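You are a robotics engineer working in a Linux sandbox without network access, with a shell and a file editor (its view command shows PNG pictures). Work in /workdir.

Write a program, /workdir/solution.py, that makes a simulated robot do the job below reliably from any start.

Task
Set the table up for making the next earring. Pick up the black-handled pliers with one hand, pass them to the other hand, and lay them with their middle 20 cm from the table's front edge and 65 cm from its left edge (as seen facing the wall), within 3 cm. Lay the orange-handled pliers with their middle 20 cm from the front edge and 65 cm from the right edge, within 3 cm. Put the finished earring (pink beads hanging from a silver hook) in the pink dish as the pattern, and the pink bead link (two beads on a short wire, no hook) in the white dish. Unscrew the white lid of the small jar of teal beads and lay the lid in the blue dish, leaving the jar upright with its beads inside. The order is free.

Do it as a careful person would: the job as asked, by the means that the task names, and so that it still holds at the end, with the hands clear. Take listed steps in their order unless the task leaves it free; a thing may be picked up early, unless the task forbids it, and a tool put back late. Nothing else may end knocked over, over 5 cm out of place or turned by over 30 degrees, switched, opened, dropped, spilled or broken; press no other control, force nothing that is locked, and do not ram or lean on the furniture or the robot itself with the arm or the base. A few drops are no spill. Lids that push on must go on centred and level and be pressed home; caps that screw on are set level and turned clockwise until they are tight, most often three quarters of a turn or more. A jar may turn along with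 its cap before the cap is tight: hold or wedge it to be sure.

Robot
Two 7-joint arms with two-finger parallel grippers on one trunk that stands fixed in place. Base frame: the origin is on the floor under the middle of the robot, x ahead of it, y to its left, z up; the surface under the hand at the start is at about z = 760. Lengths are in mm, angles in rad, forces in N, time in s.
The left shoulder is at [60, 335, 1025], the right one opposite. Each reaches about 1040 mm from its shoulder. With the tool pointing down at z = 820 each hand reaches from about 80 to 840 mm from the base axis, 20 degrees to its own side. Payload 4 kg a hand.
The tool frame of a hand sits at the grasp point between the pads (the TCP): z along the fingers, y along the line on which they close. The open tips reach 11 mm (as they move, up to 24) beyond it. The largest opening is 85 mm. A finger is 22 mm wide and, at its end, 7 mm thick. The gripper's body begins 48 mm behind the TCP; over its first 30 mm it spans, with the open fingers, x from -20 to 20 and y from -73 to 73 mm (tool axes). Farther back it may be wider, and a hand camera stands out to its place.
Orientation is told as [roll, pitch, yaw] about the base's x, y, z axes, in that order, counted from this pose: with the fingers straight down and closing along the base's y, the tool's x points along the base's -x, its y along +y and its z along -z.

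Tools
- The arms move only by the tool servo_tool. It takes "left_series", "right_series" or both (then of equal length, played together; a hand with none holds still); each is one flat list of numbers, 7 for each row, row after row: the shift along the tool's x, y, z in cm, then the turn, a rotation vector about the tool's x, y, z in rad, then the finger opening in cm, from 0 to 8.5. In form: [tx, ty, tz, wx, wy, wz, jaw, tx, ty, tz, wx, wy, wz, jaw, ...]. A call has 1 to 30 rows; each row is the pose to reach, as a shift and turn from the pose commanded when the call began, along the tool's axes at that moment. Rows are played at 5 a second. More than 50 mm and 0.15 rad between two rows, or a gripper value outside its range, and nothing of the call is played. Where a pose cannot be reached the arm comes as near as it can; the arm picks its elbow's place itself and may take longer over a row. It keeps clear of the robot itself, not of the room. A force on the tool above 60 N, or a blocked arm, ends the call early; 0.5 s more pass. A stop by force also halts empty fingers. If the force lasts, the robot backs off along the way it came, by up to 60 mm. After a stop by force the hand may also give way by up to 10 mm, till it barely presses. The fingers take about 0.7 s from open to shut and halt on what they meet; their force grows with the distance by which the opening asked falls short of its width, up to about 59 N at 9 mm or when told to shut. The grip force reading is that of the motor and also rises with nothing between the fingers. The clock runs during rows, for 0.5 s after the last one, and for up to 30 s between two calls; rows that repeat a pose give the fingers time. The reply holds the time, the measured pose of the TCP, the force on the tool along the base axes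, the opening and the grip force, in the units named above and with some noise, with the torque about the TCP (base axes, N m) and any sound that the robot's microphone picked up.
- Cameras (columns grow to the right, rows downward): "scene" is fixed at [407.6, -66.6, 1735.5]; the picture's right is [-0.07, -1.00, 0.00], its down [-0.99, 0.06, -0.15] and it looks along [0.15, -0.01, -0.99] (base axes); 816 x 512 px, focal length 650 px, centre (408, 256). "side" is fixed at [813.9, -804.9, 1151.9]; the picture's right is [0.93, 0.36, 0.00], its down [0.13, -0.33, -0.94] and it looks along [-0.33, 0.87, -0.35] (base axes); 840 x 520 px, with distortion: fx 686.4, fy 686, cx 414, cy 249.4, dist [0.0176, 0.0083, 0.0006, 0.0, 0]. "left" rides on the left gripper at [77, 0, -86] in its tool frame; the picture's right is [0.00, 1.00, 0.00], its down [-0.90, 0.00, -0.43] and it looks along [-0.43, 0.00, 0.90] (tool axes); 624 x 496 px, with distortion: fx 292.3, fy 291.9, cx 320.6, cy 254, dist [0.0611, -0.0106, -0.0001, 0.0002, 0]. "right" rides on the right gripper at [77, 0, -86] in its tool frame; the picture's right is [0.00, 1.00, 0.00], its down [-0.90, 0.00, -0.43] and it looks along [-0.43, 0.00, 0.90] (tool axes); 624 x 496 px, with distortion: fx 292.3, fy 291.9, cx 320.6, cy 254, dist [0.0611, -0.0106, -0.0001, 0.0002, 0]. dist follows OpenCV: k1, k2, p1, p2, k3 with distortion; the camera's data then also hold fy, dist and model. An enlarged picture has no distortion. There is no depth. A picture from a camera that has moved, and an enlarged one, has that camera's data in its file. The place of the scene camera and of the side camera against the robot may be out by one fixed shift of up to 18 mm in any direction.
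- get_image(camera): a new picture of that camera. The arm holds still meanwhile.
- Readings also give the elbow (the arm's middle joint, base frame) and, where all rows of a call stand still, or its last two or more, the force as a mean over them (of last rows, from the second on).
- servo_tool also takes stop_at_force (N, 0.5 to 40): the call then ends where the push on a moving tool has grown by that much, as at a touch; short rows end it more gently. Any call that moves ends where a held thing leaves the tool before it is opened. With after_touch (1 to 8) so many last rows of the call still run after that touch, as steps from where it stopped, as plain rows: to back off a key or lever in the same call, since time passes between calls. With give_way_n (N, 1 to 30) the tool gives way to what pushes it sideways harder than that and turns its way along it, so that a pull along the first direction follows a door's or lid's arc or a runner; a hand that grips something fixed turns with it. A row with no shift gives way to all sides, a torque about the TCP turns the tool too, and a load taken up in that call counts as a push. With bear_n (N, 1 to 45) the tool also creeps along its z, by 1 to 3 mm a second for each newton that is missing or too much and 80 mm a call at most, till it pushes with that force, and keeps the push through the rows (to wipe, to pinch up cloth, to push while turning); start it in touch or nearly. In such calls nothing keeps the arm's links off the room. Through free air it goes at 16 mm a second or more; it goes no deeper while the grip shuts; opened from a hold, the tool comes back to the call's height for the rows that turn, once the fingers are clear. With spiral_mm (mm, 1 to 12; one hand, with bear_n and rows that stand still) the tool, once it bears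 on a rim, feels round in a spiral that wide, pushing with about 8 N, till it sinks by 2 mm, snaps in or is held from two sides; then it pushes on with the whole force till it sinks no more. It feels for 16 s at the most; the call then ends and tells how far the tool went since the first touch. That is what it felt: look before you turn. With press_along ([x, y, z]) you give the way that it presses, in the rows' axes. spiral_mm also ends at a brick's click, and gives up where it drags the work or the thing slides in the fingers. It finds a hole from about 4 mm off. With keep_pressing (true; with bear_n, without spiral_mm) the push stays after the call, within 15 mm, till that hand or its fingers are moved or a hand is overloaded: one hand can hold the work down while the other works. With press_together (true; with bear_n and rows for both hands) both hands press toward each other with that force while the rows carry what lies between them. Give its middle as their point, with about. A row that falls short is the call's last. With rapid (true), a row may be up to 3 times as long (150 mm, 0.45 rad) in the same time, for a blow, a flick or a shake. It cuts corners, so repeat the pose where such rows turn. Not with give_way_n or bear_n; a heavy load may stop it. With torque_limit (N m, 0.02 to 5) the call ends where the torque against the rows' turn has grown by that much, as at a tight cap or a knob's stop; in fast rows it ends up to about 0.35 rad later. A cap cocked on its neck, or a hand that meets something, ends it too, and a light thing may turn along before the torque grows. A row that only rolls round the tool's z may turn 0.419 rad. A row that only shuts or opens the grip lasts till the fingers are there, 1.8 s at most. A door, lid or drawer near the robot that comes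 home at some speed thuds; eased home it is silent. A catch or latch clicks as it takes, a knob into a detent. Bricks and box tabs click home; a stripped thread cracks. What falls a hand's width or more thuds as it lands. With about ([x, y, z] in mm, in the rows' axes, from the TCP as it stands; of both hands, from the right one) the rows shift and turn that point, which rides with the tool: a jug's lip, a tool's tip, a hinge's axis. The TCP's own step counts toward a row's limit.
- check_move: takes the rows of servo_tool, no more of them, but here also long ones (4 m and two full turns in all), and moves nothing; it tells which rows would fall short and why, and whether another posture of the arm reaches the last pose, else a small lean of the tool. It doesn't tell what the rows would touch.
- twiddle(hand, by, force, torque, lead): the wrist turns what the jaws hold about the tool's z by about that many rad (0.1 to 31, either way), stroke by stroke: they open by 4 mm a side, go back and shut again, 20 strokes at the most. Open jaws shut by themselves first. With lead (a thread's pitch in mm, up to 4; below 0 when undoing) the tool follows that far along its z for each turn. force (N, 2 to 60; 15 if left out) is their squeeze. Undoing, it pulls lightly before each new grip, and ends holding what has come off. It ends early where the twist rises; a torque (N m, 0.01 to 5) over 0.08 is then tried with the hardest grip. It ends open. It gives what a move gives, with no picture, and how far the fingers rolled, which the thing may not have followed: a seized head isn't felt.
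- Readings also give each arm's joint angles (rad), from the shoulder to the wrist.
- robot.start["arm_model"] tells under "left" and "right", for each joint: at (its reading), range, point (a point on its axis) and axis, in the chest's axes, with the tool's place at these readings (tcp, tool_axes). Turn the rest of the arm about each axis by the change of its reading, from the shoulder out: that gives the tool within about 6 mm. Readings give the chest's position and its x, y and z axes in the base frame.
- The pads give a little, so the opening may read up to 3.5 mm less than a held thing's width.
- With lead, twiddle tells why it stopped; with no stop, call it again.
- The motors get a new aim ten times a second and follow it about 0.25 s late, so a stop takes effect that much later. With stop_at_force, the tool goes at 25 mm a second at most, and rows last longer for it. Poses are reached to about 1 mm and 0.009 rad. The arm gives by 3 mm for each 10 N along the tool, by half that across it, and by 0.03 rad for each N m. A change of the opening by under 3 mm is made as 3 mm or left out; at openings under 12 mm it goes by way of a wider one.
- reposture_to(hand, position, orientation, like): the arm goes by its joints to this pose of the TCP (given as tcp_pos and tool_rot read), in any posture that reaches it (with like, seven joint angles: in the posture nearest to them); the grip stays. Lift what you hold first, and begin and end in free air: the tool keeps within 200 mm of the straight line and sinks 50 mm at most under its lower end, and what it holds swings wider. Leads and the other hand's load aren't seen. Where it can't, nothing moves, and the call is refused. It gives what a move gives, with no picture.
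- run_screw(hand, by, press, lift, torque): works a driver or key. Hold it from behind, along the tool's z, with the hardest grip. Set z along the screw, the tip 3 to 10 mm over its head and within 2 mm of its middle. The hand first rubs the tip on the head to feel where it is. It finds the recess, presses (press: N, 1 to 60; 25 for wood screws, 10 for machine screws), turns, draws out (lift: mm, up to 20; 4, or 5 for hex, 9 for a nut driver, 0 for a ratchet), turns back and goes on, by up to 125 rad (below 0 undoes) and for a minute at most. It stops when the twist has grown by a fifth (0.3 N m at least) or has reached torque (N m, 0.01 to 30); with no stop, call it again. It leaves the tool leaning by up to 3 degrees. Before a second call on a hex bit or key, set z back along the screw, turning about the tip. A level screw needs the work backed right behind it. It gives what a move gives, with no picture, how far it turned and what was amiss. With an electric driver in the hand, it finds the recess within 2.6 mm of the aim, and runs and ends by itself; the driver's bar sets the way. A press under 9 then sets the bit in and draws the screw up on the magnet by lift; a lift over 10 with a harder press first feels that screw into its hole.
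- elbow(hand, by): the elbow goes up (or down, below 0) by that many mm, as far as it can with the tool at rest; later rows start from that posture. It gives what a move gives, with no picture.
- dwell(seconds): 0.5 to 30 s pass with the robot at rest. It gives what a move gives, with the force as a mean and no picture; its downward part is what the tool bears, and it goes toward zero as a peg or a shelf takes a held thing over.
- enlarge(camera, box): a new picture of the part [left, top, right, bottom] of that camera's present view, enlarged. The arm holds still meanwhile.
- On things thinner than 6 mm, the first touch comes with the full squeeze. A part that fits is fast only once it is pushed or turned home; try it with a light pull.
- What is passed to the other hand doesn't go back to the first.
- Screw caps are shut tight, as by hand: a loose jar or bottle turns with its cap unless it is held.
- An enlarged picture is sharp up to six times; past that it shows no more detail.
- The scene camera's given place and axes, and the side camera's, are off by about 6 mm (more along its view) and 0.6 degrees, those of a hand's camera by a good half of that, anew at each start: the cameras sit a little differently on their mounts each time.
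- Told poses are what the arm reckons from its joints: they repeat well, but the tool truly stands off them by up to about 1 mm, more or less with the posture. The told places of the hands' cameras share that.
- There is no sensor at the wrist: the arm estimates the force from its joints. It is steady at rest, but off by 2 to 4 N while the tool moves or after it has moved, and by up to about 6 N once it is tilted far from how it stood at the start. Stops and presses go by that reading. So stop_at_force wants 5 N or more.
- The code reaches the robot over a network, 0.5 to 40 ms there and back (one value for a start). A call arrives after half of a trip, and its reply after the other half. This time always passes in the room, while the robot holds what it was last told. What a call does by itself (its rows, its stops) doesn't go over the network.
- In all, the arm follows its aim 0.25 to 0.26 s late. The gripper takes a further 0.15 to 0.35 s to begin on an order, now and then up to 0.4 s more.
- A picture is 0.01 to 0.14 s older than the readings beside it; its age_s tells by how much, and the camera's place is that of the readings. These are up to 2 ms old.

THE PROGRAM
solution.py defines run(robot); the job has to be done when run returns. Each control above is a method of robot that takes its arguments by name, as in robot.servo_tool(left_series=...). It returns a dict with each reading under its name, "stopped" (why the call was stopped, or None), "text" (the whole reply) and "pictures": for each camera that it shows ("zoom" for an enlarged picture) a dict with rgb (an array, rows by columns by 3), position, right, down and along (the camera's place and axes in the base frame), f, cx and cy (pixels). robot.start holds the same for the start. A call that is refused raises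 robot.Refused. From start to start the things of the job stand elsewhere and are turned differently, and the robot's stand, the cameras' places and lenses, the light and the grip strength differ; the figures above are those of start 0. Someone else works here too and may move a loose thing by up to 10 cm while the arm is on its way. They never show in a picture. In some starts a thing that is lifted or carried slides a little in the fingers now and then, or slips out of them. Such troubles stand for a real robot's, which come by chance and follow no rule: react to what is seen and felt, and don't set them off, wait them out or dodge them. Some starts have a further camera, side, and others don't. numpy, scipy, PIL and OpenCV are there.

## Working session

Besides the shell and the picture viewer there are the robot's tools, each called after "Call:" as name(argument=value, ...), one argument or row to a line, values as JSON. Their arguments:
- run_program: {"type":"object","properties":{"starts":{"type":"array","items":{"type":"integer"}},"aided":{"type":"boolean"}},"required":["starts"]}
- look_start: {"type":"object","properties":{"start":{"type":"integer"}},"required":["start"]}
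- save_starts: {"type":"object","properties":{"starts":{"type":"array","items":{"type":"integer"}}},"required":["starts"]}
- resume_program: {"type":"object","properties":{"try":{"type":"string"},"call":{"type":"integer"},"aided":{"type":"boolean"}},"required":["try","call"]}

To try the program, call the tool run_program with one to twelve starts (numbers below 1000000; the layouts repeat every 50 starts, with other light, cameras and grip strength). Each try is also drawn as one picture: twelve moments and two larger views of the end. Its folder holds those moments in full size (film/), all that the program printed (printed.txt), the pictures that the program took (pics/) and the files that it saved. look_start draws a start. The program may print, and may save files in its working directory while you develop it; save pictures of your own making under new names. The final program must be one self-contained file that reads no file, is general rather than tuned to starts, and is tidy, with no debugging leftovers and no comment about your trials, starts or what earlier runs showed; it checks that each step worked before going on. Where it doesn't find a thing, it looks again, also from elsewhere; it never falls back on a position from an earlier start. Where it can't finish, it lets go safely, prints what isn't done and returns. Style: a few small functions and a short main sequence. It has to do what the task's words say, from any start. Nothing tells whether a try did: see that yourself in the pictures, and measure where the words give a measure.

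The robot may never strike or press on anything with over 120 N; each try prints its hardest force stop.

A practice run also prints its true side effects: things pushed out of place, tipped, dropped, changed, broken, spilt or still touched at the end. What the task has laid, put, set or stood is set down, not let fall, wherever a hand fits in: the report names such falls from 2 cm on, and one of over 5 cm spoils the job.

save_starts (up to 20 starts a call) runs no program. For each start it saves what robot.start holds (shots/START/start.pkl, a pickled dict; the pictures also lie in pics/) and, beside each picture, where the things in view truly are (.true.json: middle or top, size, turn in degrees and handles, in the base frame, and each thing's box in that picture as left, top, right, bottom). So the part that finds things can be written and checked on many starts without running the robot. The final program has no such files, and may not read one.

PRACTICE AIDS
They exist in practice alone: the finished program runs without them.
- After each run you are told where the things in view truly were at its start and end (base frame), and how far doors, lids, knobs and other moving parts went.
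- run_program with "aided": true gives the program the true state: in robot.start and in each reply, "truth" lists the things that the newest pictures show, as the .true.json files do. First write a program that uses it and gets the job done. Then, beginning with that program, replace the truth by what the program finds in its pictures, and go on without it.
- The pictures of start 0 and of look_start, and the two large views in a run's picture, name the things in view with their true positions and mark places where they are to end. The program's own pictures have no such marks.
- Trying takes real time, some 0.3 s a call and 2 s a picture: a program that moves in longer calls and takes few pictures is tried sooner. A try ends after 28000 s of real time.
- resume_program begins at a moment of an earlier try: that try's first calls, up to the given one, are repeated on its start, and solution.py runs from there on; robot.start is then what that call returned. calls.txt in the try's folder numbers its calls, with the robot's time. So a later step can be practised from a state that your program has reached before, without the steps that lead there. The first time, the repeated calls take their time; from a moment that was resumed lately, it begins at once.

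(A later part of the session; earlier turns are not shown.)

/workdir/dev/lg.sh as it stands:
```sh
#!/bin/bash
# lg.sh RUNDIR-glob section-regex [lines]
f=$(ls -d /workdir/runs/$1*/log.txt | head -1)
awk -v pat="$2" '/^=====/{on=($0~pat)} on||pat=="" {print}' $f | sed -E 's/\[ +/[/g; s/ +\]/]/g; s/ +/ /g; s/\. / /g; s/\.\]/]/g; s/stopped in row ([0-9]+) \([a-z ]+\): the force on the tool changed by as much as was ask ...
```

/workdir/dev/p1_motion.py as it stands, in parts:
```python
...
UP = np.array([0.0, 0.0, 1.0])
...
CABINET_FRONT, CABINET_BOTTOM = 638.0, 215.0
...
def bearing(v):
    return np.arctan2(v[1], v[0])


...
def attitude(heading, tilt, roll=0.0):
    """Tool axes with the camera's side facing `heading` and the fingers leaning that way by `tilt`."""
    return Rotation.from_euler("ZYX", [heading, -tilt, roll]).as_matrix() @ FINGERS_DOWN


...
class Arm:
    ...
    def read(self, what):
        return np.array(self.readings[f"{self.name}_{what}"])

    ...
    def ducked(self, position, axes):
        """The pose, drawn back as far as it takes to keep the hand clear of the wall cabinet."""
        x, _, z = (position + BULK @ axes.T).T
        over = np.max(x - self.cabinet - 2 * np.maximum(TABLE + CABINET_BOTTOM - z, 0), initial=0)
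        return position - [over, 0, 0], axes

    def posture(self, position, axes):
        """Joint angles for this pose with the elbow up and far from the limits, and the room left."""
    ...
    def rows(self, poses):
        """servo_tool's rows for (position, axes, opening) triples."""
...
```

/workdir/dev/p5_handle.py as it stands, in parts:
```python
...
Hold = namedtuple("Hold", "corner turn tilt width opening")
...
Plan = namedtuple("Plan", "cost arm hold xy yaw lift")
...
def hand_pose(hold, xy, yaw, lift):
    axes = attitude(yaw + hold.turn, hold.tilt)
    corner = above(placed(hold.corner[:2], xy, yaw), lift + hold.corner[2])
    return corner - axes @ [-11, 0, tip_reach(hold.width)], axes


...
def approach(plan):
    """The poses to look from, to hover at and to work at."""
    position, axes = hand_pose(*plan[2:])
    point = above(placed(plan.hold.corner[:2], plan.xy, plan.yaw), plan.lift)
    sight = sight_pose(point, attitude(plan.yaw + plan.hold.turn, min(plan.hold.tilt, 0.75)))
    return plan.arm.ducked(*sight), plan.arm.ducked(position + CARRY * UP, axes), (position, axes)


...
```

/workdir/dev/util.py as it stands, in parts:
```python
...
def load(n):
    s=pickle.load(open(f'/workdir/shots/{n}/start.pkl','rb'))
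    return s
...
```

```bash
cd /workdir; W=200 dev/lg.sh 011_start19 unscrew | head -90
```

```text
===== unscrew the lid and lay it in the blue dish
 239.7 left [425.4 137.7 870] [0.4 -0.5 0] [13 20 0] F [-0.9 1.6 -0.5] T [-0.15 -0.07 -0.16] jaw 85.0 0.1 
pic 43
glance left [504 156] [('blue dish', [505.8, 154.8], 0.57)]
spot blue dish [([505.8, 154.8], 0, 0.57)]
 243.4 left [431.1 570.4 1039.4] [1.1 0.4 -0.6] [68 25 0] F [-0.1 0.8 -0.3] T [-0.12 0.26 -0.06] jaw 85.0 0.1 
 249.6 right [479.9 -291.7 869.9] [-0.2 -0.6 -0.1] [93 43 -0] F [-0.9 -1.2 0.3] T [0.15 -0.18 -0.29] jaw 85.0 0.1 
 250.4 right [479.9 -290.1 870.1] [-0.2 1 0.1] [93 43 0] F [-0.8 -1.3 1.2] T [0.17 -0.19 -0.24] jaw 85.0 0.1 
pic 44
glance right [472 -148] [('white dish', [597.5, -150.2], 0.69)]
spot jar [([478.4, -139.6], 0, 0.51)]
plan 0.29 right [-5.5 0 2] [0 0.95 46 66] [478.4 -139.6] 75
 252.7 right [439.5 -284.8 869.6] [-0.3 -1 -0.4] [75 43 -0] F [0.1 0.3 -0.2] T [0.04 0.02 -0.23] jaw 85.0 0.1 
pic 45
glance right [478 -140] [('white dish', [596.9, -149.9], 0.68)]
spot jar [([477.9, -139.3], 0, 0.57)]
plan 0.27 right [-5.5 0 2] [0 0.95 46 66] [477.9 -139.3] 75
 255.0 right [474.8 -155 869] [1.2 0.4 0.5] [75 54 0] F [-1.5 -0.3 1.5] T [-0.21 -0.12 -0.57] jaw 65.9 0.0 
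 259.8 right [473.7 -154.7 783] [0.1 0.7 -0.5] [75 54 0] F [-1.3 -0.7 1.6] T [-0.13 -0.2 -0.39] jaw 65.9 0.0 
 261.5 right [473.7 -154.9 783] [0 -0.2 0] [74 55 1] F [-1.1 -0.6 1.5] T [-0.13 -0.17 -0.38] jaw 44.5 41.7 
 266.6 left [503.8 23.3 930.2] [2.1 0.2 1.2] [-91 34 0] F [-0.9 1.1 -1.4] T [-0.32 0.09 0.09] jaw 85.0 0.1 
 267.8 left [507.9 -27.5 918.4] [-0.2 -0.8 -0.6] [-105 34 -0] F [-1.4 0.7 0] T [-0.15 -0.08 0.15] jaw 85.0 0.2 
pic 46
lid [(array([3 , -0.8]), np.float32(0.5904087))]
 269.4 left [495.2 -88.9 892.8] [10.7 47.4 21.6] [-121 34 -0] F [-1.1 -0.3 0.2] T [0.08 0.13 0.01] jaw 57.3 0.1 
 270.4 left [496.7 -90.6 889.2] [12.2 45.7 53] [-121 34 0] F [-1.4 -0.4 0.9] T [0.12 0.07 0] jaw 57.3 0.0 
 271.9 left [496.7 -90.5 889.3] [0 0.1 0.1] [-121 34 0] F [-0.8 -0.4 0.6] T [0.05 0.17 -0.05] jaw 36.3 0.0 
TROUBLE the fingers closed on nothing
check left left hand would fall short: row 9, 10, 11, 12 (row 9: joint 6, 7 at its end (1 is at the shoulder); short by 59.0 mm and 0.244 rad; another posture of the arm reaches the last pose)
 276.9 left [441.9 469.6 1015.6] [1.6 1.2 -1.2] [40 26 -0] F [-1.2 1.2 0.2] T [-0.15 0.01 -0.25] jaw 85.0 0.1 
 278.5 left [430.9 569.8 1039.4] [0.9 -0.2 -0.6] [68 25 0] F [0.3 1.6 -0.1] T [-0.14 0.06 -0.16] jaw 85.0 0.1 
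 280.0 right [473.7 -154.8 783] [-0.1 0 0] [75 55 1] F [-1 0.1 1.9] T [-0.23 -0.06 -0.45] jaw 58.5 0.0 
 281.3 right [472.8 -154.2 870.1] [-0.9 0.6 0.1] [74 54 1] F [-2.2 -0.5 1.9] T [-0.07 -0.2 -0.56] jaw 58.5 0.1 
 288.1 right [430 -470.6 1040.1] [0 -0.6 0.1] [-69 25 -0] F [-1 -1.3 1.4] T [0.25 0 0.23] jaw 85.0 0.1 
 291.3 left [426.6 137.4 868.5] [0.2 -0 -1.5] [12 20 0] F [-0.1 1.8 -0.1] T [-0.32 0 -0.25] jaw 85.0 0.1 
pic 47
glance left [506 155] [('blue dish', [506.1, 155.1], 0.57)]
spot blue dish [([506.1, 155.1], 0, 0.57)]
 294.9 left [429.7 571.7 1039.5] [-0.3 1.7 -0.5] [69 25 0] F [-0.9 0.5 -0.2] T [-0.06 0.01 -0.11] jaw 85.0 0.1 
check right right hand would fall short: row 9, 10, 11 (row 9: joint 6, 7 at its end (1 is at the shoulder); short by 9.0 mm and 0.105 rad; another posture of the arm reaches the last pose)
 299.9 right [479.4 -317.3 901.6] [2.4 0.2 0.1] [130 40 -0] F [-1.3 0.4 -0.2] T [0.06 -0.3 -0.24] jaw 85.0 0.1 
 301.7 right [486.7 -284.3 870] [-0.9 -1.5 0] [94 43 -0] F [-2.7 -1.4 1.5] T [-0.13 -0.27 -0.38] jaw 85.0 0.0 
pic 48
glance right [478 -139] [('white dish', [596.8, -150.2], 0.7)]
spot jar [([476.1, -138.8], 0, 0.49)]
plan 0.29 right [-5.5 0 2] [0 0.95 46 66] [476.1 -138.8] 75
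 304.1 right [437.4 -283 870.5] [-0.1 0.1 0.5] [75 43 0] F [0.8 -1.2 0.6] T [0.07 0.12 -0.09] jaw 85.0 0.0 
pic 49
glance right [476 -139] [('white dish', [596.4, -150.1], 0.68)]
spot jar [([475.5, -138.7], 0, 0.55)]
plan 0.26 right [-5.5 0 2] [0 0.95 46 66] [475.5 -138.7] 75
 306.7 right [471.2 -154.2 867.6] [-0 0.6 -0.9] [75 54 0] F [-2.9 -0.5 2.8] T [-0.2 -0.4 -0.62] jaw 66.3 0.2 
 311.3 right [471.7 -154.5 783.9] [0.5 0.3 0.4] [75 54 0] F [-1.8 -0.2 3.5] T [-0.39 -0.13 -0.15] jaw 66.3 0.0 
 313.5 right [471.7 -154.5 784] [0 0 0.1] [75 54 0] F [-2 -0.1 3.4] T [-0.38 -0.15 -0.17] jaw 44.5 41.2 
 318.7 left [499.3 22.8 929.5] [-0.1 -0.9 0.5] [-90 34 -0] F [-2.8 0 0.2] T [-0.13 -0.35 -0.02] jaw 85.0 0.0 
 319.8 left [505.5 -26 919.7] [-0.2 0 0.7] [-105 34 0] F [-0.6 1 0] T [-0.15 0.03 -0.09] jaw 85.0 0.0 
pic 50
lid [(array([3.2, -0.6]), np.float32(0.5868001))]
 321.2 left [490.8 -89.1 890.4] [8.5 46.4 19.2] [-122 34 0] F [-0.2 1.8 0.6] T [-0.12 0.09 -0.07] jaw 57.3 0.0 
 322.2 left [492.4 -90.9 888.5] [10.1 44.6 52.3] [-122 34 0] F [-0.8 1.8 0.2] T [-0.07 0.05 0] jaw 57.3 0.0 
 323.9 left [492.4 -90.9 888.5] [0 0 0] [-122 34 0] F [-0.8 1.8 0.1] T [-0.08 0.04 0.01] jaw 36.3 0.1 
TROUBLE the fingers closed on nothing
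check left left hand would fall short: row 9, 10, 11, 12 (row 9: joint 6, 7 at its end (1 is at the shoulder); short by 54.0 mm and 0.227 rad; another posture of the arm reaches the last pose)
 329.0 left [437.8 469 1013.9] [-1.8 0.7 -2.8] [40 26 -0] F [0.3 3 -0.2] T [-0.39 0.24 -0.17] jaw 85.0 0.0 
 330.5 left [429.8 570.6 1040.6] [-0.2 0.6 0.6] [69 25 -0] F [-0.6 1.5 -1.3] T [-0.14 -0.1 -0.27] jaw 85.0 0.1 
 332.0 right [471.8 -154.4 784] [-0.1 0.1 0] [75 54 0] F [-0.6 -0.1 1.6] T [-0.17 -0.26 -0.31] jaw 58.5 0.1 
 333.4 right [471 -154.8 869.4] [-0.8 -0.4 -0.6] [75 54 0] F [-1 0.2 0.7] T [0.02 -0.05 -0.4] jaw 58.5 0.0 
check right right hand would fall short: row 5, 6, 7, 8, 9, 10 (row 5: joint 4, 5, 7 at its end (1 is at the shoulder); short by 13.0 mm and 0.105 rad; another posture of the arm reaches the last pose
 338.5 right [440.9 -385.6 995.5] [-0 0.3 1] [-126 33 0] F [-1.9 -2.5 0.6] T [0.33 -0.22 -0.15] jaw 85.0 0.0 
 340.8 right [429.8 -470.3 1040.3] [-0.2 -0.3 0.3] [-69 25 0] F [-0.5 -0.8 -0.5] T [0.03 0.1 0.15] jaw 85.0 0.1 
 344.0 left [426.5 137.3 869] [-0.2 -0.3 -1] [12 20 0] F [-1.6 1.3 -1.8] T [-0.25 -0.18 -0.13] jaw 85.0 0.1 
pic 51
glance left [506 155] [('blue dish', [506.1, 154.4], 0.59)]
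spot blue dish [([506.1, 154.4], 0, 0.59)]
 347.6 left [430.2 571 1038.8] [0.2 1 -1.2] [69 25 -0] F [-0.6 3.2 -1.1] T [-0.31 -0.07 -0.18] jaw 85.0 0.1 
check right right hand would fall short: row 10, 11, 12 (row 10: joint 6, 7 at its end (1 is at the shoulder); short by 10.0 mm and 0.105 rad; another posture of the arm reaches the last pose)
 352.6 right [474.9 -317.6 901.2] [-0.5 -0.7 -0.4] [130 40 0] F [-1.7 -0.1 0.5] T [0.01 -0.42 -0.28] jaw 85.0 0.1 
 354.4 right [485.5 -281.3 870.2] [-0.2 0.9 0.2] [94 43 0] F [-2.2 -1 1.4] T [0.01 -0.39 -0.46] jaw 85.0 0.1 
pic 52
glance right [476 -139] [('white dish', [597.2, -150.8], 0.72)]
spot jar [([474.0, -137.9], 0, 0.49)]
plan 0.29 right [-5.5 0 2] [0 0.95 46 66] [474 -137.9] 75
 356.4 right [435.9 -281.7 869.9] [0.5 0.4 -0.1] [75 43 0] F [-1.5 -0.6 1.9] T [-0.07 -0.13 -0.37] jaw 85.0 0.1 
pic 53
glance right [474 -138] [('white dish', [598.1, -150.3], 0.67)]
spot jar [([475.2, -137.4], 0, 0.54)]
plan 0.26 right [-5.5 0 2] [0 0.95 46 66] [475.2 -137.4] 75
 359.1 right [470.2 -153.4 868.4] [-0.7 0.1 -0.1] [76 54 -1] F [-2.1 0.3 1.2] T [-0.09 -0.17 -0.4] jaw 66.3 0.2 
 363.7 right [470.9 -153.4 784.1] [-0 0.1 0.6] [76 54 -1] F [-2.3 0.2 2.3] T [-0.2 -0.2 -0.51] jaw 66.3 0.0 
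 365.4 right [471 -153.5 784.2] [0.1 -0.1 0.1] [76 54 -1] F [-2.3 0.1 2.5] T [-0.22 -0.18 -0.51] jaw 44.5 40.9 
```

```bash
cd /workdir; W=230 dev/lg.sh 011_start0 unscrew | tail -62 | head -40; ls runs/011_start0*/ | head -20; tail -5 runs/011_start0*/calls.txt | cut -c1-300
```

```text
 343.2 left [577.7 -183.7 838.9] [1 0.4 0.4] [-62 34 0] F [-2.4 1.4 3.9] T [-0.11 -0.24 -0.08] jaw 44.0 41.9 
 345.9 left [577.1 -184.1 852.1] [-0.6 -0.4 -0.8] [-62 34 0] F [-0.7 0.1 0.8] T [0 -0.2 -0.03] jaw 44.0 42.2 
 347.1 left [568.9 -169.1 896.8] [-0.1 0.1 -0] [-62 34 0] F [-0.9 -0.4 0.8] T [-0.06 -0.09 -0.03] jaw 44.0 42.1 
 349.3 left [568.4 -60.6 896] [-0.5 -1.5 -0.8] [-61 34 0] F [-1.6 0.3 0.7] T [-0.12 -0.13 0.03] jaw 44.0 41.7 
plan 0.85 left [-2 0 3] [0 0.6 45 57] [519.6 85.6] 45
 351.0 right [578.7 -207.6 800.4] [-0.1 0 0] [90 56 1] F [-0.7 -2.3 0.7] T [-0.02 -0.28 0.14] jaw 59.5 0.1 
 352.3 right [578.6 -208 870.2] [-0.1 -0.4 0.2] [90 56 0] F [-1.3 -4.1 0.5] T [0.08 -0.37 0.05] jaw 59.5 0.0 
 357.3 right [429.4 -469.6 1039.5] [-0.6 0.4 -0.5] [-69 25 0] F [-1.7 0.5 -0.4] T [-0.19 -0.05 0] jaw 85.2 0.1 
 358.0 right [431 -470.4 1040.8] [1 -0.4 0.8] [-69 25 -0] F [-2.1 1.3 -0.2] T [-0.29 -0.2 -0.1] jaw 85.2 0.1 
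check left left hand would fall short: row 3, 4, 5, 6, 7, 8, 9, 10, 11, 12, 13, 14, 15, 16, 17 (row 3: joint 5, 7 at its end (1 is at the shoulder); short by 5.0 mm and 0.07 rad; another posture of the arm reaches the last pose)
check left left hand would fall short: row 9, 10, 11, 12, 13, 14, 15, 16 (row 9: joint 6 at its end (1 is at the shoulder); short by 4.0 mm and 0.105 rad; another posture of the arm reaches the last pose)
check left left hand would fall short: row 5, 6, 7, 8, 9, 10, 11, 12, 13, 14, 15, 16, 17, 18, 19 (row 5: joint 5, 7 at its end (1 is at the shoulder); short by 24.0 mm and 0.087 rad; another posture of the arm reaches the last pos
check left left hand would fall short: row 3, 4, 5 (row 3: joint 5, 7 at its end (1 is at the shoulder); short by 99.0 mm and 0.332 rad; another posture of the arm reaches the last pose)
check left left hand would fall short: row 7 (row 7: joint 5, 6 at its end (1 is at the shoulder); short by 13.0 mm and 0.209 rad; another posture of the arm reaches the last pose)
check left left hand would fall short: row 4 (row 4: joint 5, 6 at its end (1 is at the shoulder); short by 13.0 mm and 0.192 rad; another posture of the arm reaches the last pose)
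reposture left [0.81 0.76 -0.43 1.53 0.88 1.32 -2.38]
 359.6 left [568.1 -59.7 960.3] [-0.2 0.9 0.3] [-61 34 0] F [-0.9 -0.5 1] T [-0.06 -0.07 -0.15] jaw 44.0 42.2 
TROUBLE it found no way there; nothing moved
plan 0.09 left [-2 0 3] [0 0.6 45 57] [610.5 39.5] -15
check left left hand would fall short: row 4, 5, 6, 7, 8, 9 (row 4: joint 5, 7 at its end (1 is at the shoulder); short by 23.0 mm and 0.122 rad; another posture of the arm reaches the last pose)
check left left hand would fall short: row 6, 7, 8, 9, 10, 11, 12, 13, 14, 15 (row 6: joint 5, 6 at its end (1 is at the shoulder); short by 8.0 mm and 0.279 rad; another posture of the arm reaches the last pose)
check left left hand would fall short: row 5, 6, 7, 8, 9, 10, 11, 12, 13, 14, 15, 16, 17 (row 5: joint 5, 7 at its end (1 is at the shoulder); short by 23.0 mm and 0.087 rad; another posture of the arm reaches the last pose)
check left left hand would fall short: row 2, 3, 4, 5, 6, 7, 8, 9, 10 (row 2: joint 5, 7 at its end (1 is at the shoulder); short by 23.0 mm and 0.087 rad; another posture of the arm reaches the last pose)
check left left hand would fall short: row 6, 7, 8, 9, 10 (row 6: joint 5, 6 at its end (1 is at the shoulder); short by 17.0 mm and 0.262 rad; another posture of the arm reaches the last pose)
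check left left hand would fall short: row 4, 5, 6, 7, 18, 19, 20 (row 4: joint 5, 6 at its end (1 is at the shoulder); short by 25.0 mm and 0.401 rad; another posture of the arm reaches the last pose)
reposture left [0.26 0.54 -0.59 2.16 1.71 0.53 -2]
 361.3 left [568 -59.8 960] [-0.1 -0.1 -0.3] [-61 34 0] F [-0.9 -0.5 1] T [-0.05 -0.07 -0.15] jaw 44.0 42.5 
TROUBLE it found no way there; nothing moved
plan 0.10 left [-2 0 3] [0 0.6 45 57] [610.5 39.5] -30
check left left hand would fall short: row 5, 6, 7 (row 5: joint 5, 7 at its end (1 is at the shoulder); short by 28.0 mm and 0.087 rad; another posture of the arm reaches the last pose)
check left left hand would fall short: row 5, 6, 7, 8, 9, 10, 11, 12, 13, 14 (row 5: joint 5, 6 at its end (1 is at the shoulder); short by 5.0 mm and 0.175 rad; another posture of the arm reaches the last pose)
check left left hand would fall short: row 5, 6, 7, 8, 9, 10, 11, 12, 13, 14, 15, 16 (row 5: joint 5, 7 at its end (1 is at the shoulder); short by 23.0 mm and 0.087 rad; another posture of the arm reaches the last pose)
check left left hand would fall short: row 2, 3, 4, 5, 6, 7, 8, 9, 10 (row 2: joint 5, 7 at its end (1 is at the shoulder); short by 60.0 mm and 0.209 rad; another posture of the arm reaches the last pose)
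check left left hand would fall short: row 6, 7, 8, 9, 10, 11 (row 6: joint 5, 6 at its end (1 is at the shoulder); short by 9.0 mm and 0.14 rad; another posture of the arm reaches the last pose)
check left left hand would fall short: row 4, 5, 6, 7, 18, 19, 20 (row 4: joint 5, 6 at its end (1 is at the shoulder); short by 9.0 mm and 0.14 rad; another posture of the arm reaches the last pose)
reposture left [0.01 0.52 -0.6 2.2 2.01 0.28 -1.89]
 362.8 left [568 -59.8 960] [0 0 0] [-61 34 0] F [-0.9 -0.6 1] T [-0.05 -0.06 -0.16] jaw 44.0 41.9 
TROUBLE it found no way there; nothing moved
plan 0.10 left [-2 0 3] [0 0.6 45 57] [610.5 39.5] 0
check left left hand would fall short: row 3, 4, 5, 6, 7, 8, 9, 10, 11 (row 3: joint 5, 7 at its end (1 is at the shoulder); short by 4.0 mm and 0.035 rad; another posture of the arm reaches the last pose)
calls.txt
film
film.png
log.txt
p001.pkl
p002.pkl
p003.pkl
p004.pkl
p005.pkl
p006.pkl
p007.pkl
p008.pkl
p009.pkl
p010.pkl
p011.pkl
p012.pkl
p013.pkl
p014.pkl
p015.pkl
p016.pkl
283 378.9 s servo_tool
284 378.9 s check_move
285 379.0 s check_move
286 383.9 s servo_tool
287 387.0 s servo_tool
```

```bash
cd /workdir; ls -d runs/011*; grep -n -E " 35[6-9]\.[0-9] s" runs/011_start0*/calls.txt | head; head -3 runs/011_start0*/calls.txt; python - <<'E'
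import pickle,numpy as np
s=pickle.load(open('shots/0/start.pkl','rb'))
np.set_printoptions(suppress=True,precision=3,linewidth=200)
m=s['arm_model']['left']; print(m)
E
```

```text
runs/011_start0
runs/011_start1
runs/011_start10
runs/011_start11
runs/011_start16
runs/011_start19
runs/011_start5
runs/011_start7
245:245 357.3 s servo_tool
246:246 358.0 s servo_tool
247:247 358.1 s check_move
248:248 358.1 s check_move
249:249 358.1 s check_move
250:250 358.1 s check_move
251:251 358.2 s check_move
252:252 358.2 s check_move
253:253 359.6 s servo_tool
1 0.1 s check_move
2 0.1 s check_move
3 5.0 s servo_tool
{'at': [0.00192, 0.59882, -0.7456, 1.23988, 0.39636, 1.4474, 2.43805], 'range': [[-3.05433, 3.05433], [-2.19911, 2.19911], [-3.05433, 3.05433], [0.03491, 2.53073], [-3.05433, 3.05433], [-2.04204, 2.04204], [-3.05433, 3.05433]], 'point': [[60.0, 330.0, -128.4], [60.0, 335.4, 0.0], [178.6, 341.5, 173.8], [293.6, 336.6, 350.0], [447.6, 197.9, 326.8], [527.5, 129.7, 313.7], [527.5, 129.7, 146.2]], 'axis': [[0.0, 0.0, -1.0], [0.0018, 1.0, 0.0], [0.5636, -0.001, 0.826], [0.5618, 0.7336, -0.3824], [0.7559, -0.643, -0.1232], [0.648, 0.7616, 0.0008], [0.0004, 0.0007, -1.0]], 'slides': [False, False, False, False, False, False, False], 'tcp': [527.5, 129.8, 4.2], 'tool_axes': [[-1.0, 0.0014, -0.0004], [0.0014, 1.0, 0.0007], [0.0004, 0.0007, -1.0]]}
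```

```bash
cd /workdir; cp solution.py dev/last_good.py; python - <<'E'
s=open('dev/p1_motion.py').read()
s+='''

import pickle
MODEL = %r
def fk(name, q):
    m = MODEL[name]; R = np.eye(3); p = np.zeros(3)
    for a, c, d in zip(m['axis'], m['point'], np.array(q) - m['at']):
        r = Rotation.from_rotvec(np.array(a) / np.linalg.norm(a) * d).as_matrix()
        p = p + R @ (c - r @ c); R = R @ r
    return p + R @ m['tcp'] + [0, 0, 1024.8], R @ np.array(m['tool_axes']).T

def run(robot):
    rd = dict(robot.start)
    arm = Arm(robot, 'left', rd); arm.jaw = 36
    q0 = arm.read('joint angles'); print('q', q0, arm.position, arm.read('elbow'))
    print(fk('left', q0), arm.axes)
    hub = (np.array([520.0, 270, 960.0]), attitude(0.0, 0.2))
    q1, room = arm.posture(*hub); print(q1, room, fk('left', q1)[0])
    poses = [(*fk('left', q0 + t * (q1 - q0)), 36) for t in np.linspace(0, 1, 25)[1:]]
    for p in poses: print(p[0].round(), p[1][:, 2])
    print(robot.check_move(**arm.rows(poses))['text'])
''' % ({k:v for k,v in __import__('pickle').load(open('shots/0/start.pkl','rb'))['arm_model'].items() if k in('left','right')},)
open('solution.py','w').write(s)
E
```

```text
(no output)
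```

Call:
resume_program(
  try="011_start0",
  call=246,
)

```text
start 0: the program ran to its end; ended at 358 s after 1 calls; force stops 0; side effects: jar teal/cap is still touched; picture: runs/012_start0/film.png
truly, at the start (base frame, mm): flat-nose pliers middle [839.0, -14.0, 765.0], turned -90.0 degrees; work table top [750.0, 50.0, 760.0], turned -90.0 degrees; round-nose pliers middle [638.0, -45.0, 766.0], turned -90.0 degrees; sorting dish middle [711.0, -134.0, 772.0], turned -82.0 degrees; bead link middle [794.0, 146.0, 763.0], turned 114.0 degrees; sorting dish middle [580.0, -321.0, 772.0], turned 155.0 degrees; teal bead jar middle [580.0, -190.0, 789.0], turned -90.0 degrees; sorting dish middle [546.0, 108.0, 772.0], turned -179.0 degrees; jar lid middle [580.0, -190.0, 815.0], turned -90.0 degrees; round-nose pliers handle middle [612.0, -49.0, 766.0], turned to -0.0 degrees (shut 0.0, open 15.0); ear hook middle [720.0, 69.0, 761.0], turned -166.0 degrees; bead drop middle [732.0, 255.0, 763.0], turned to -101.7 degrees (shut -125.0, open 125.0); brass bangle middle [720.0, -370.0, 762.0], turned -90.0 degrees; sponge middle [680.0, -480.0, 776.0]; steel bangle middle [750.0, -285.0, 762.0], turned -90.0 degrees; flat-nose pliers handle middle [834.0, 25.0, 764.0], turned to -0.0 degrees (shut 0.0, open 24.0)
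truly, at the end (base frame, mm): flat-nose pliers middle [566.0, 172.0, 765.0], turned 61.0 degrees; work table top [750.0, 50.0, 760.0], turned -90.0 degrees; round-nose pliers middle [559.0, -53.0, 766.0], turned -119.0 degrees; sorting dish middle [711.0, -133.0, 772.0], turned -82.0 degrees; bead link middle [578.0, -322.0, 767.0], turned 50.0 degrees; sorting dish middle [582.0, -321.0, 772.0], turned 154.0 degrees; teal bead jar middle [578.0, -187.0, 789.0], turned -73.0 degrees; sorting dish middle [521.0, 85.0, 772.0], turned -176.0 degrees; jar lid middle [570.0, -63.0, 894.0], turned -106.0 degrees; round-nose pliers handle middle [535.0, -44.0, 766.0], turned to -0.0 degrees (shut 0.0, open 15.0); bead drop middle [711.0, -131.0, 767.0], turned to -124.5 degrees (shut -125.0, open 125.0); flat-nose pliers handle middle [552.0, 135.0, 764.0], turned to -0.0 degrees (shut 0.0, open 24.0); heart charm middle [853.0, -72.0, 770.0], turned 25.0 degrees; heart charm middle [850.0, -122.0, 770.0], turned 20.0 degrees; heart charm middle [860.0, -41.0, 770.0], turned -172.0 degrees; steel bangle middle [750.0, -285.0, 762.0], turned -90.0 degrees
truly, parts that move: round-nose pliers handle turns from 0 (shut) to 15 (open) degrees: -0 at the start, -0 to -0 on the way, -0 at the end; bead drop turns from -125 (shut) to 125 (open) degrees: -101.7 at the start, -125 to -101.7 on the way, -124.5 at the end; flat-nose pliers handle turns from 0 (shut) to 24 (open) degrees: -0 at the start, -0 to 1.4 on the way, -0 at the end; kitchen scale tare button slides from 0 (shut) to 2 (open) mm: -0 at the start, -0 to -0 on the way, -0 at the end; cleaner start key slides from 0 (shut) to 2 (open) mm: -0 at the start, -0 to -0 on the way, -0 at the end
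q [ 0.11  0.75 -0.66  1.64 -2.76 -0.35 -2.9 ] [568.2 -60.7 896.1] [ 343.8  306.  1334.8]
(array([568.47, -60.7 , 896.7 ]), array([[ 0.4 , -0.88,  0.27],
       [-0.73, -0.48, -0.49],
       [ 0.56, -0.  , -0.83]])) [[ 0.4  -0.88  0.27]
 [-0.72 -0.48 -0.49]
 [ 0.56  0.   -0.83]]
[-0.37  0.39 -0.72  1.78  0.41  0.9  -0.52] 0.6 [511.91 264.   963.01]
[593. -53. 912.] [ 0.35 -0.5  -0.8 ]
[614. -47. 929.] [ 0.41 -0.5  -0.76]
[632. -43. 948.] [ 0.47 -0.52 -0.72]
[645. -41. 967.] [ 0.51 -0.54 -0.67]
[655. -41. 986.] [ 0.54 -0.56 -0.63]
[ 660.  -41. 1005.] [ 0.56 -0.59 -0.58]
[ 661.  -43. 1021.] [ 0.56 -0.62 -0.55]
[ 658.  -45. 1035.] [ 0.56 -0.65 -0.52]
[ 651.  -46. 1046.] [ 0.54 -0.68 -0.5 ]
[ 642.  -47. 1054.] [ 0.51 -0.7  -0.49]
[ 631.  -46. 1058.] [ 0.48 -0.73 -0.49]
[ 618.  -43. 1059.] [ 0.44 -0.74 -0.51]
[ 603.  -38. 1056.] [ 0.4  -0.75 -0.53]
[ 589.  -29. 1050.] [ 0.36 -0.74 -0.57]
[ 574.  -17. 1041.] [ 0.32 -0.73 -0.61]
[ 560.   -1. 1030.] [ 0.28 -0.7  -0.66]
[ 548.   19. 1017.] [ 0.25 -0.65 -0.72]
[ 537.   43. 1004.] [ 0.22 -0.6  -0.77]
[528.  71. 991.] [ 0.2  -0.53 -0.83]
[520. 104. 979.] [ 0.19 -0.44 -0.88]
[515. 140. 970.] [ 0.18 -0.35 -0.92]
[512. 179. 963.] [ 0.18 -0.24 -0.95]
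[511. 220. 961.] [ 0.19 -0.12 -0.97]
[512. 264. 963.] [ 0.2   0.   -0.98]
every row is in reach
```

```bash
cd /workdir; for s in 0 7 16; do echo "## $s"; W=150 dev/lg.sh 011_start$s "earring" | grep -B2 -A3 -E "TOUCH" | grep -v "^pic\|^glance" | sed -E 's/ T \[[^]]*\]//' | head -24; dev/lg.sh 011_start$s "earring" | grep -E "^(spot (earr|link)|plan)" | head -5; done
```

```text
## 0
 39.9 left [727 249.5 871.3] [-0.2 0.8 -0.1] [57 32 0] F [0.2 1.6 1.6] jaw 13.9 0.0 
 40.8 left [728 248.2 826.7] [0.8 -0.5 0.2] [56 32 0] F [1 1.2 2.2] jaw 13.9 0.2 
 44.6 left [726.9 248 786.7] [-0.3 -0.7 5.9] [57 32 0] F [-0.7 0.3 2.2] jaw 13.9 0.1 TOUCH 16 
 45.6 left [727 248 786.7] [0.1 0 -0.3] [57 32 0] F [-0.5 0.1 1.8] jaw 13.9 0.1 
 46.9 left [726.9 247.7 786.9] [-0.1 -0.3 0.2] [57 32 0] F [1.3 1.9 1.4] jaw 1.9 0.1 stopped in row 3 (left hand): the held thing 
TROUBLE stopped in row 3 (left hand): the held thing left the tool; the commanded pose is now the measured one
--
 62.7 left [683.1 326.1 869.8] [0.4 -0.1 0.6] [76 -0 -0] F [-0.3 -0.3 0.1] jaw 18.3 0.1 
 63.6 left [681.8 326.2 822.9] [-0.9 0 -1.3] [76 -0 0] F [-1.6 -0.5 0.7] jaw 18.3 0.1 
 67.6 left [683.7 326 784.2] [1 -0.2 5.7] [76 -0 0] F [-1.1 0.5 2.3] jaw 18.3 0.1 TOUCH 17 
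 68.5 left [683.9 326 784.3] [0.2 0 -0.3] [76 -0 -0] F [-0.9 0.5 1.7] jaw 18.3 0.1 
 70.5 left [683.9 326 784.3] [0 0 0] [76 -0 -0] F [0.8 0.6 1.5] jaw 5.9 56.3 
 71.9 left [684 326.4 870.1] [0.1 0.4 0.8] [76 -0 -0] F [-0.6 1.2 0.6] jaw 5.9 55.9 
--
 78.0 left [708.7 -129.3 874] [-0.6 0.7 -0.4] [-43 32 0] F [-1.9 0.8 3] jaw 5.9 56.8 
 79.0 left [710.3 -130.5 829.5] [1 -0.5 0.1] [-43 32 0] F [-0.4 -1 1.2] jaw 5.9 56.8 
 82.2 left [709.4 -130 795] [0.1 0 11.3] [-43 32 0] F [-0.9 -0.1 3.2] jaw 5.9 56.3 TOUCH 13 
 83.2 left [708.5 -130 795.1] [-0.9 0 -0.5] [-43 32 0] F [-0.4 -0.3 2.5] jaw 5.9 56.9 
 84.5 left [709.5 -130.1 795.1] [1 -0.1 0] [-43 32 0] F [-0.7 -0.9 1.8] jaw 18.9 0.0 
 85.8 left [709.1 -129.5 880.9] [-0.4 0.6 0.8] [-43 32 0] F [-0.5 -0.3 0.3] jaw 18.9 0.0 
spot earring [([730.6, 255.4], 58, 0.96)]
plan 1.59 left [-4.3 0 0] [0 0.55 5.7 14] [730.6 255.4] 58
spot earring [([731.4, 255.0], 57, 0.97)]
plan 1.54 left [-4.3 0 0] [0 0.55 5.7 14] [731.4 255] 57
spot earring [([681.2, 318.2], -76, 0.94)]
## 7
 38.2 left [867.1 278.9 870] [-0.4 -0.9 -0.2] [-41 43 -0] F [0.1 0.4 0.3] jaw 16.9 0.0 
 39.1 left [884 280.5 825.6] [-0.1 0.7 0.4] [-41 43 -0] F [-0.7 0.4 -0.7] jaw 16.9 0.1 
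 43.1 left [887.5 279.9 785.1] [0.3 0.1 5.6] [-41 43 -0] F [-0.6 1.8 1.9] jaw 16.9 0.0 TOUCH 17 
 44.0 left [887.5 279.9 785.1] [0 0 -0.3] [-41 43 -0] F [-0.7 2 1.1] jaw 16.4 0.1 
 45.7 left [887.5 279.9 785] [0 0 -0.1] [-41 43 -0] F [-1.1 -1.2 -0.5] jaw 3.1 56.6 
 47.0 left [866.6 279.8 869.7] [-0.2 -0.1 -0.3] [-41 43 0] F [0.1 -1.1 0.1] jaw 3.1 56.2 
--
 61.8 left [820.7 67.9 872] [0.2 0.3 0.5] [-28 20 1] F [-0.3 -0.4 1.1] jaw 14.0 0.1 
 62.7 left [820.2 67.4 826.9] [-0.3 -0.2 0.3] [-28 20 1] F [-0.9 0.4 0.7] jaw 14.0 0.0 
 65.5 left [821.1 68.2 795.2] [0.6 0.6 14.3] [-28 20 1] F [-3.3 -0.9 2.1] jaw 14.0 0.1 TOUCH 11 
 66.4 left [820.4 67.1 795.5] [-0.7 -1.1 0] [-28 20 1] F [-2.6 -1.2 -0.9] jaw 14.0 0.1 
 67.9 left [820.4 67.1 795.5] [0 0 0] [-28 20 1] F [-3 -1.7 -0.8] jaw 1.6 0.1 
TROUBLE the fingers closed on nothing
--
 81.7 left [820.7 68.2 871] [0.3 0.5 -0.5] [-28 20 -0] F [0.1 -0.7 -0.3] jaw 13.5 0.0 
 82.6 left [819.8 68.1 826.3] [-0.6 0.4 -0.3] [-28 20 -0] F [0.3 -0.4 0.4] jaw 13.5 0.1 
 85.7 left [821.1 67.6 795.5] [0.7 -0.1 14.6] [-28 20 -0] F [-1.9 0.1 0.7] jaw 13.5 0.2 TOUCH 13 
 86.6 left [820.4 68.1 795.2] [-0.7 0.5 -0.6] [-28 20 -0] F [-0.9 0 0.4] jaw 13.5 0.0 
 88.1 left [820.4 68 795.2] [0 -0.1 0] [-28 20 -0] F [-0.9 0.4 0.3] jaw 3.1 0.1 
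TROUBLE the fingers closed on nothing
--
 101.8 left [820.8 68.4 871.9] [0.3 0.7 0.4] [-28 20 0] F [-0.1 -0.5 0.8] jaw 13.5 0.1 
 102.9 left [820.5 68.6 825.3] [0 0.9 -1.3] [-27 20 0] F [-2.6 -0.2 1.2] jaw 13.5 0.1 
 106.0 left [820.7 67.8 795.4] [0.2 0.1 14.5] [-27 20 0] F [-0.9 -0.2 2.5] jaw 13.5 0.0 TOUCH 13 
spot earring [([895.7, 271.0], -58, 0.89)]
plan 1.76 left [-3.2 -0 0] [0.25 0.75 5.7 16.5] [895.7 271] -58
spot earring [([895.4, 271.7], -55, 0.9)]
plan 1.71 left [-3.2 -0 0] [0.25 0.75 5.7 16.5] [895.4 271.7] -55
plan 0.52 left [-3.2 -0 0] [0.25 0.75 5.7 16.5] [703.9 -110.1] -30
## 16
 39.9 left [939.3 115.4 869.3] [0.3 -0.5 -0.9] [4 43 0] F [-0.9 -1 0.5] jaw 13.9 0.1 
 40.8 left [938.8 116.2 826.4] [-0.2 0.3 1.1] [4 43 0] F [-0.6 -1.7 0.4] jaw 13.9 0.0 
 44.8 left [939.5 114.9 785.3] [0.5 -1 5.7] [4 43 0] F [-1.4 -1.2 1.6] jaw 13.9 0.0 TOUCH 17 
 45.8 left [938.8 115.5 785.6] [-0.7 0.6 0] [4 43 0] F [-1.2 -1.4 0.8] jaw 13.9 0.0 
 47.3 left [938.5 115.7 786.5] [-0.3 0.2 0.9] [4 43 0] F [-0.9 -1 2.2] jaw 4.1 22.0 
 48.6 left [938.9 116.2 870.8] [0.4 0.5 -0.7] [4 43 0] F [-1 -1.8 1] jaw 4.1 21.0 
--
 70.3 left [785.4 71.7 870.1] [0.2 -1.5 -0.1] [-60 43 -0] F [-1.7 -1.5 -0.3] jaw 18.7 0.0 
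 71.3 left [785 73.2 825.5] [-0.2 0 0.3] [-60 43 -0] F [-2.1 -1.4 0.3] jaw 18.7 0.1 
 75.2 left [785.7 73.3 785.2] [0.5 0.1 5.7] [-60 43 -0] F [-0.9 -1.2 1.7] jaw 18.7 0.0 TOUCH 17 
 76.1 left [785.8 73.3 785.2] [0.1 0 -0.4] [-60 43 -0] F [-0.8 -1.3 1.2] jaw 18.7 0.1 
 77.8 left [785.3 73.5 785.1] [-0.5 0.2 -0.1] [-60 43 -0] F [-0.8 -1.3 1] jaw 1.7 0.1 
TROUBLE the fingers closed on nothing
--
 93.0 left [777.4 30 871.8] [0.1 1.3 0.4] [30 31 -0] F [-1.7 -0.7 1.3] jaw 13.9 0.1 
 94.1 left [777.5 28.6 826.7] [0.2 -0.1 0.2] [30 31 -0] F [-1.2 -1 0.2] jaw 13.9 0.0 
 97.9 left [777.4 28.3 786.5] [0.1 -0.4 5.7] [30 31 -0] F [-2.3 -2.1 3.6] jaw 13.9 0.0 TOUCH 16 
 98.8 left [777.5 28.3 786.5] [0.1 0 -0.3] [30 31 -0] F [-2.1 -2.2 2.8] jaw 13.9 0.1 
 100.3 left [777.5 28.3 786.5] [0 0 0] [30 31 -0] F [-2.1 -2.2 2.5] jaw 5.5 57.0 
 101.7 left [777.8 28 872.5] [0.3 -0.3 1] [30 31 -0] F [-1.3 -0.9 1.7] jaw 5.5 56.3 
--
 129.2 left [843.6 573.1 871.1] [0.6 -1.1 -0.3] [-7 32 0] F [-2.3 -1.6 1.1] jaw 16.8 0.1 
 130.2 left [842.8 573.3 826.5] [-0.2 -0.9 0.1] [-6 32 0] F [-1.7 -2.1 0.9] jaw 16.8 0.0 
 134.4 left [843 574.5 786.5] [-0 0.3 5.8] [-7 32 0] F [-1.2 -0.6 2.5] jaw 16.8 0.0 TOUCH 17 
spot earring [([944.4, 116.2], -177, 1.0)]
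plan 1.66 left [-2.8 -0 0] [3.14 0.75 5.7 14] [944.4 116.2] -177
spot earring [([944.6, 116.4], -175, 1.0)]
plan 1.64 left [-2.8 -0 0] [3.14 0.75 5.7 14] [944.6 116.4] -175
plan 0.31 left [-2.8 -0 0] [3.14 0.75 5.7 14] [725 -100.8] 120
```

```bash
cd /workdir/dev; cat env.py; ls ../shots | wc -l; python - <<'E'
import json,glob
f=glob.glob('/workdir/shots/0/pics/*scene*.true.json')[0]
d=json.load(open(f)); print(type(d), [ (t.get('name'),) for t in d][:60] if isinstance(d,list) else d.keys())
E
```

```text
from util import *
import time
def logp(*a): print(*a)
exec(''.join(open(f'/workdir/dev/{f}').read() for f in sorted(__import__('os').listdir('/workdir/dev')) if f[0]=='p' and f[1].isdigit() and f.endswith('.py')))
log=lambda *a: None
G=gathered()
for n,(d,T) in G.items():
    M={}
    for h in ('left','right'):
        f={s:d['finger_%s%d'%(h,s)] for s in (-1,1)}; M[h]=fit_mount(f,f[1]['tcp'],f[1]['axes'],f[1]['opening'])
    for k,p in list(d.items()):
        if p['cam'] in M:
            q=remount(p,M[p['cam']]); q['raw']=p; q['free']=uncovered(q,p['tcp']+box_points(hand_boxes(p['opening'])+[-1.,1.],4)@p['axes'].T); d[k]=q
L=pickle.load(open('/workdir/dev/layouts.pkl','rb'))
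np.set_printoptions(suppress=True,precision=2,linewidth=200)
40
<class 'dict'> dict_keys(['time_s', 'things'])
```

```bash
cd /workdir/dev; cat > t5.py <<'E'
import pickle,json,glob,os,numpy as np
exec(''.join(open(f'/workdir/dev/{f}').read() for f in sorted(os.listdir('/workdir/dev')) if f[0]=='p' and f[1].isdigit() and f.endswith('.py')))
log=lambda *a: None
L=pickle.load(open('layouts.pkl','rb'))
print(type(L), list(L)[:3], L[0] if not isinstance(L[0],dict) else {k:v for k,v in list(L[0].items())[:14]})
E
python t5.py | cut -c1-2500
```

```text
<class 'dict'> [0, 1, 2] {'flat-nose pliers': [{'name': 'flat-nose pliers', 'centre': [839.0, -14.0, 765.0], 'size': [103.0, 94.0, 10.0], 'yaw': -90.0, 'tilt': 1, 'foot_top_z': [759.0, 771.0], 'box': [633, 322, 720, 352]}], 'work table': [{'name': 'work table', 'top': [750.0, 50.0, 760.0], 'size': [1440.0, 740.0], 'yaw': -90.0}], 'round-nose pliers': [{'name': 'round-nose pliers', 'centre': [638.0, -45.0, 766.0], 'size': [129.0, 33.0, 12.0], 'yaw': -90.0, 'tilt': 0, 'foot_top_z': [760.0, 772.0], 'box': [490, 298, 511, 346]}], 'sorting dish': [{'name': 'sorting dish', 'centre': [711.0, -134.0, 772.0], 'size': [80.0, 78.0, 23.0], 'yaw': -82.0, 'tilt': 0, 'foot_top_z': [760.0, 783.0], 'box': [514, 334, 590, 382]}, {'name': 'sorting dish', 'centre': [580.0, -321.0, 772.0], 'size': [80.0, 78.0, 23.0], 'yaw': 155.0, 'tilt': 0, 'foot_top_z': [760.0, 783.0], 'box': [325, 397, 413, 460]}, {'name': 'sorting dish', 'centre': [546.0, 108.0, 772.0], 'size': [80.0, 78.0, 23.0], 'yaw': -179.0, 'tilt': 0, 'foot_top_z': [760.0, 783.0], 'box': [442, 246, 497, 276]}], 'bead link': [{'name': 'bead link', 'centre': [794.0, 146.0, 763.0], 'size': [6.0, 18.0, 6.0], 'yaw': 114.0, 'tilt': 5, 'foot_top_z': [760.0, 766.0], 'box': [640, 280, 653, 284]}],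 'teal bead jar': [{'name': 'teal bead jar', 'centre': [580.0, -190.0, 789.0], 'size': [46.0, 46.0, 58.0], 'yaw': -90.0, 'tilt': 0, 'foot_top_z': [760.0, 818.0], 'box': [398, 333, 442, 381]}], 'jar lid': [{'name': 'jar lid', 'centre': [580.0, -190.0, 815.0], 'size': [45.0, 45.0, 12.0], 'yaw': -90.0, 'tilt': 0, 'foot_top_z': [809.0, 821.0], 'box': [399, 312, 442, 341]}], 'round-nose pliers handle': [{'name': 'round-nose pliers handle', 'centre': [612.0, -49.0, 766.0], 'moves': 'turns', 'axis': [0.0, 0.0, 1.0], 'pivot': [628.0, -19.0, 766.0], 'now': -0.0, 'shut_open': [0.0, 15.0], 'box': [454, 299, 515, 337]}], 'ear hook': [{'name': 'ear hook', 'centre': [720.0, 69.0, 761.0], 'size': [20.0, 18.0, 4.0], 'yaw': -166.0, 'tilt': 6, 'foot_top_z': [758.0, 764.0]}], 'bead drop': [{'name': 'bead drop', 'centre': [732.0, 255.0, 763.0], 'moves': 'turns', 'axis': [-0.08, 0.03, 1.0], 'pivot': [737.0, 262.0, 762.0], 'now': -101.7, 'shut_open': [-125.0, 125.0]}], 'brass bangle': [{'name': 'brass bangle', 'centre': [720.0, -370.0, 762.0], 'size': [68.0, 68.0, 6.0], 'yaw': -90.0, 'tilt': 0, 'foot_top_z': [759.0, 765.0], 'box': [464, 485, 549, 521]}], 'sponge': [{'name': 'sponge', 'centre': [680.0, -480.0, 776.0], 'corners': [[729.0, -458.0, 763.0], [64
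```

```bash
cd /workdir/dev; cat > t5.py <<'E'
import pickle,json,glob,os,numpy as np
exec(''.join(open(f'/workdir/dev/{f}').read() for f in sorted(os.listdir('/workdir/dev')) if f[0]=='p' and f[1].isdigit() and f.endswith('.py')))
log=lambda *a: None
L=pickle.load(open('layouts.pkl','rb'))
arms=[Arm(None,n,{}) for n in ('left','right')]
for k in sorted(L):
    T=np.array(L[k]['work table'][0]['top'][:2])
    if 'bead drop' not in L[k]: print(k,'none'); continue
    d=L[k]['bead drop'][0]; xy=np.array(d['centre'][:2]); yaw=bearing(np.array(d['pivot'][:2])-xy)
    for a in arms: a.cabinet=T[0]-400+CABINET_FRONT
    out=[]
    for tilt in (0,0.15,0.25,0.35,0.45,0.55,0.75,0.95):
        best=None
        for skew in (0,.25,-.25,.5,-.5,.75,-.75):
          for end in (0,np.pi):
            for a in arms:
                h=Hold((0,0,0),end+skew,tilt,5.7,14); p=Plan(0,a,h,xy,yaw,0)
                pos,ax=hand_pose(*p[2:])
                if np.allclose(a.ducked(pos+20*UP,ax)[0][:2],pos[:2]) and all(a.posture(*q)[1]>0.12 for q in approach(p)):
                    if best is None: best=(abs(skew),'H' if end else 'T')
        out.append('%.2f%s'%best if best else '  -  ')
    print(k,xy,(xy-T),int(np.degrees(yaw)),int(d['now']),*out)
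E
python t5.py
```

```text
0 [732. 255.] [-18. 205.] 54 -101 0.00T 0.00T 0.00T 0.00T 0.00T 0.00T 0.00T 0.00T
1 [823. 103.] [173. -47.] 97 -101   -     -     -   0.75H 0.50H 0.25H 0.25H 0.25HTraceback (most recent call last):
  File "/workdir/dev/t5.py", line 9, in <module>
    d=L[k]['bead drop'][0]; xy=np.array(d['centre'][:2]); yaw=bearing(np.array(d['pivot'][:2])-xy)
                                                                               ~^^^^^^^^^
KeyError: 'pivot'
```

```bash
cd /workdir/dev; sed -i "s/    d=L\[k\]\['bead drop'\]\[0\]; /    ds=[x for x in L[k]['bead drop'] if 'pivot' in x]\n    if not ds: print(k,L[k]['bead drop']); continue\n    d=ds[0]; /" t5.py; python t5.py | cut -c1-170
```

```text
0 [732. 255.] [-18. 205.] 54 -101 0.00T 0.00T 0.00T 0.00T 0.00T 0.00T 0.00T 0.00T
1 [823. 103.] [173. -47.] 97 -101   -     -     -   0.75H 0.50H 0.25H 0.25H 0.25H
2 [882. -45.] [232. -95.] -140 -101   -     -     -     -     -   0.50H 0.00H 0.00H
3 [593. 236.] [-107.  186.] -172 -101 0.00T 0.00T 0.00T 0.00H 0.00H 0.00H 0.00H 0.00H
4 [510. 119.] [-140.   19.] -7 -101 0.00T 0.00T 0.00T 0.00T 0.00T 0.00T 0.00T 0.00T
5 [504.  96.] [-146.   -4.] 159 -101 0.00T 0.00T 0.00T 0.00T 0.00H 0.00H 0.00H 0.00H
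6 [606. 143.] [-94.  -7.] -144 -101 0.00T 0.00T 0.00T 0.00T 0.00H 0.00H 0.00H 0.00H
7 [896. 270.] [246. 120.] -54 -101   -     -     -     -     -     -   0.25T 0.00T
8 none
9 [744.  29.] [ -6. -21.] -90 -101   -     -   0.25T 0.00T 0.00T 0.00T 0.00T 0.00T
10 [562. 327.] [-138.  177.] 29 -101 0.00T 0.00T 0.00T 0.00T 0.00T 0.00T 0.00T 0.00T
11 [835. 191.] [85. 41.] 29 -101   -     -     -   0.00T 0.00T 0.00T 0.00T 0.00T
12 none
13 none
14 none
15 [681.  12.] [-19. -88.] 75 -101 0.00H 0.00T 0.00T 0.00T 0.00T 0.00T 0.00T 0.00T
16 [945. 118.] [195. -32.] -172 -101   -     -     -     -     -     -   0.00H 0.00H
17 none
18 [671.  39.] [-79. -61.] -144 -101 0.00T 0.00H 0.00H 0.00H 0.00H 0.00H 0.00H 0.00H
19 [848. 106.] [198.   6.] -159 -101   -     -     -   0.50H 0.00H 0.00H 0.00H 0.00H
20 none
21 [584. 180.] [-116.  130.] 60 -101 0.00T 0.00T 0.00T 0.00T 0.00T 0.00T 0.00T 0.00T
22 none
23 [945.  57.] [245. -43.] 180 -101   -     -     -     -     -     -   0.00H 0.00H
24 [ 663. -126.] [ -87. -176.] 119 -101 0.00T 0.00T 0.00T 0.00T 0.00H 0.00H 0.00H 0.00H
25 none
26 [802. -79.] [  52. -179.] 150 -101   -     -     -   0.25H 0.00H 0.00H 0.00H 0.00H
27 none
28 none
29 none
30 none
31 none
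32 none
33 [627. 259.] [-123.  109.] 50 -101 0.00T 0.00T 0.00T 0.00T 0.00T 0.00T 0.00T 0.00T
34 none
35 none
36 none
37 none
38 [618.  59.] [-32. -41.] -144 -101 0.00T 0.00T 0.00T 0.00H 0.00H 0.00H 0.00H 0.00H
39 [577. 220.] [-123.  120.] -140 -101 0.00T 0.00T 0.00T 0.00T 0.00T 0.00H 0.00H 0.00H
```

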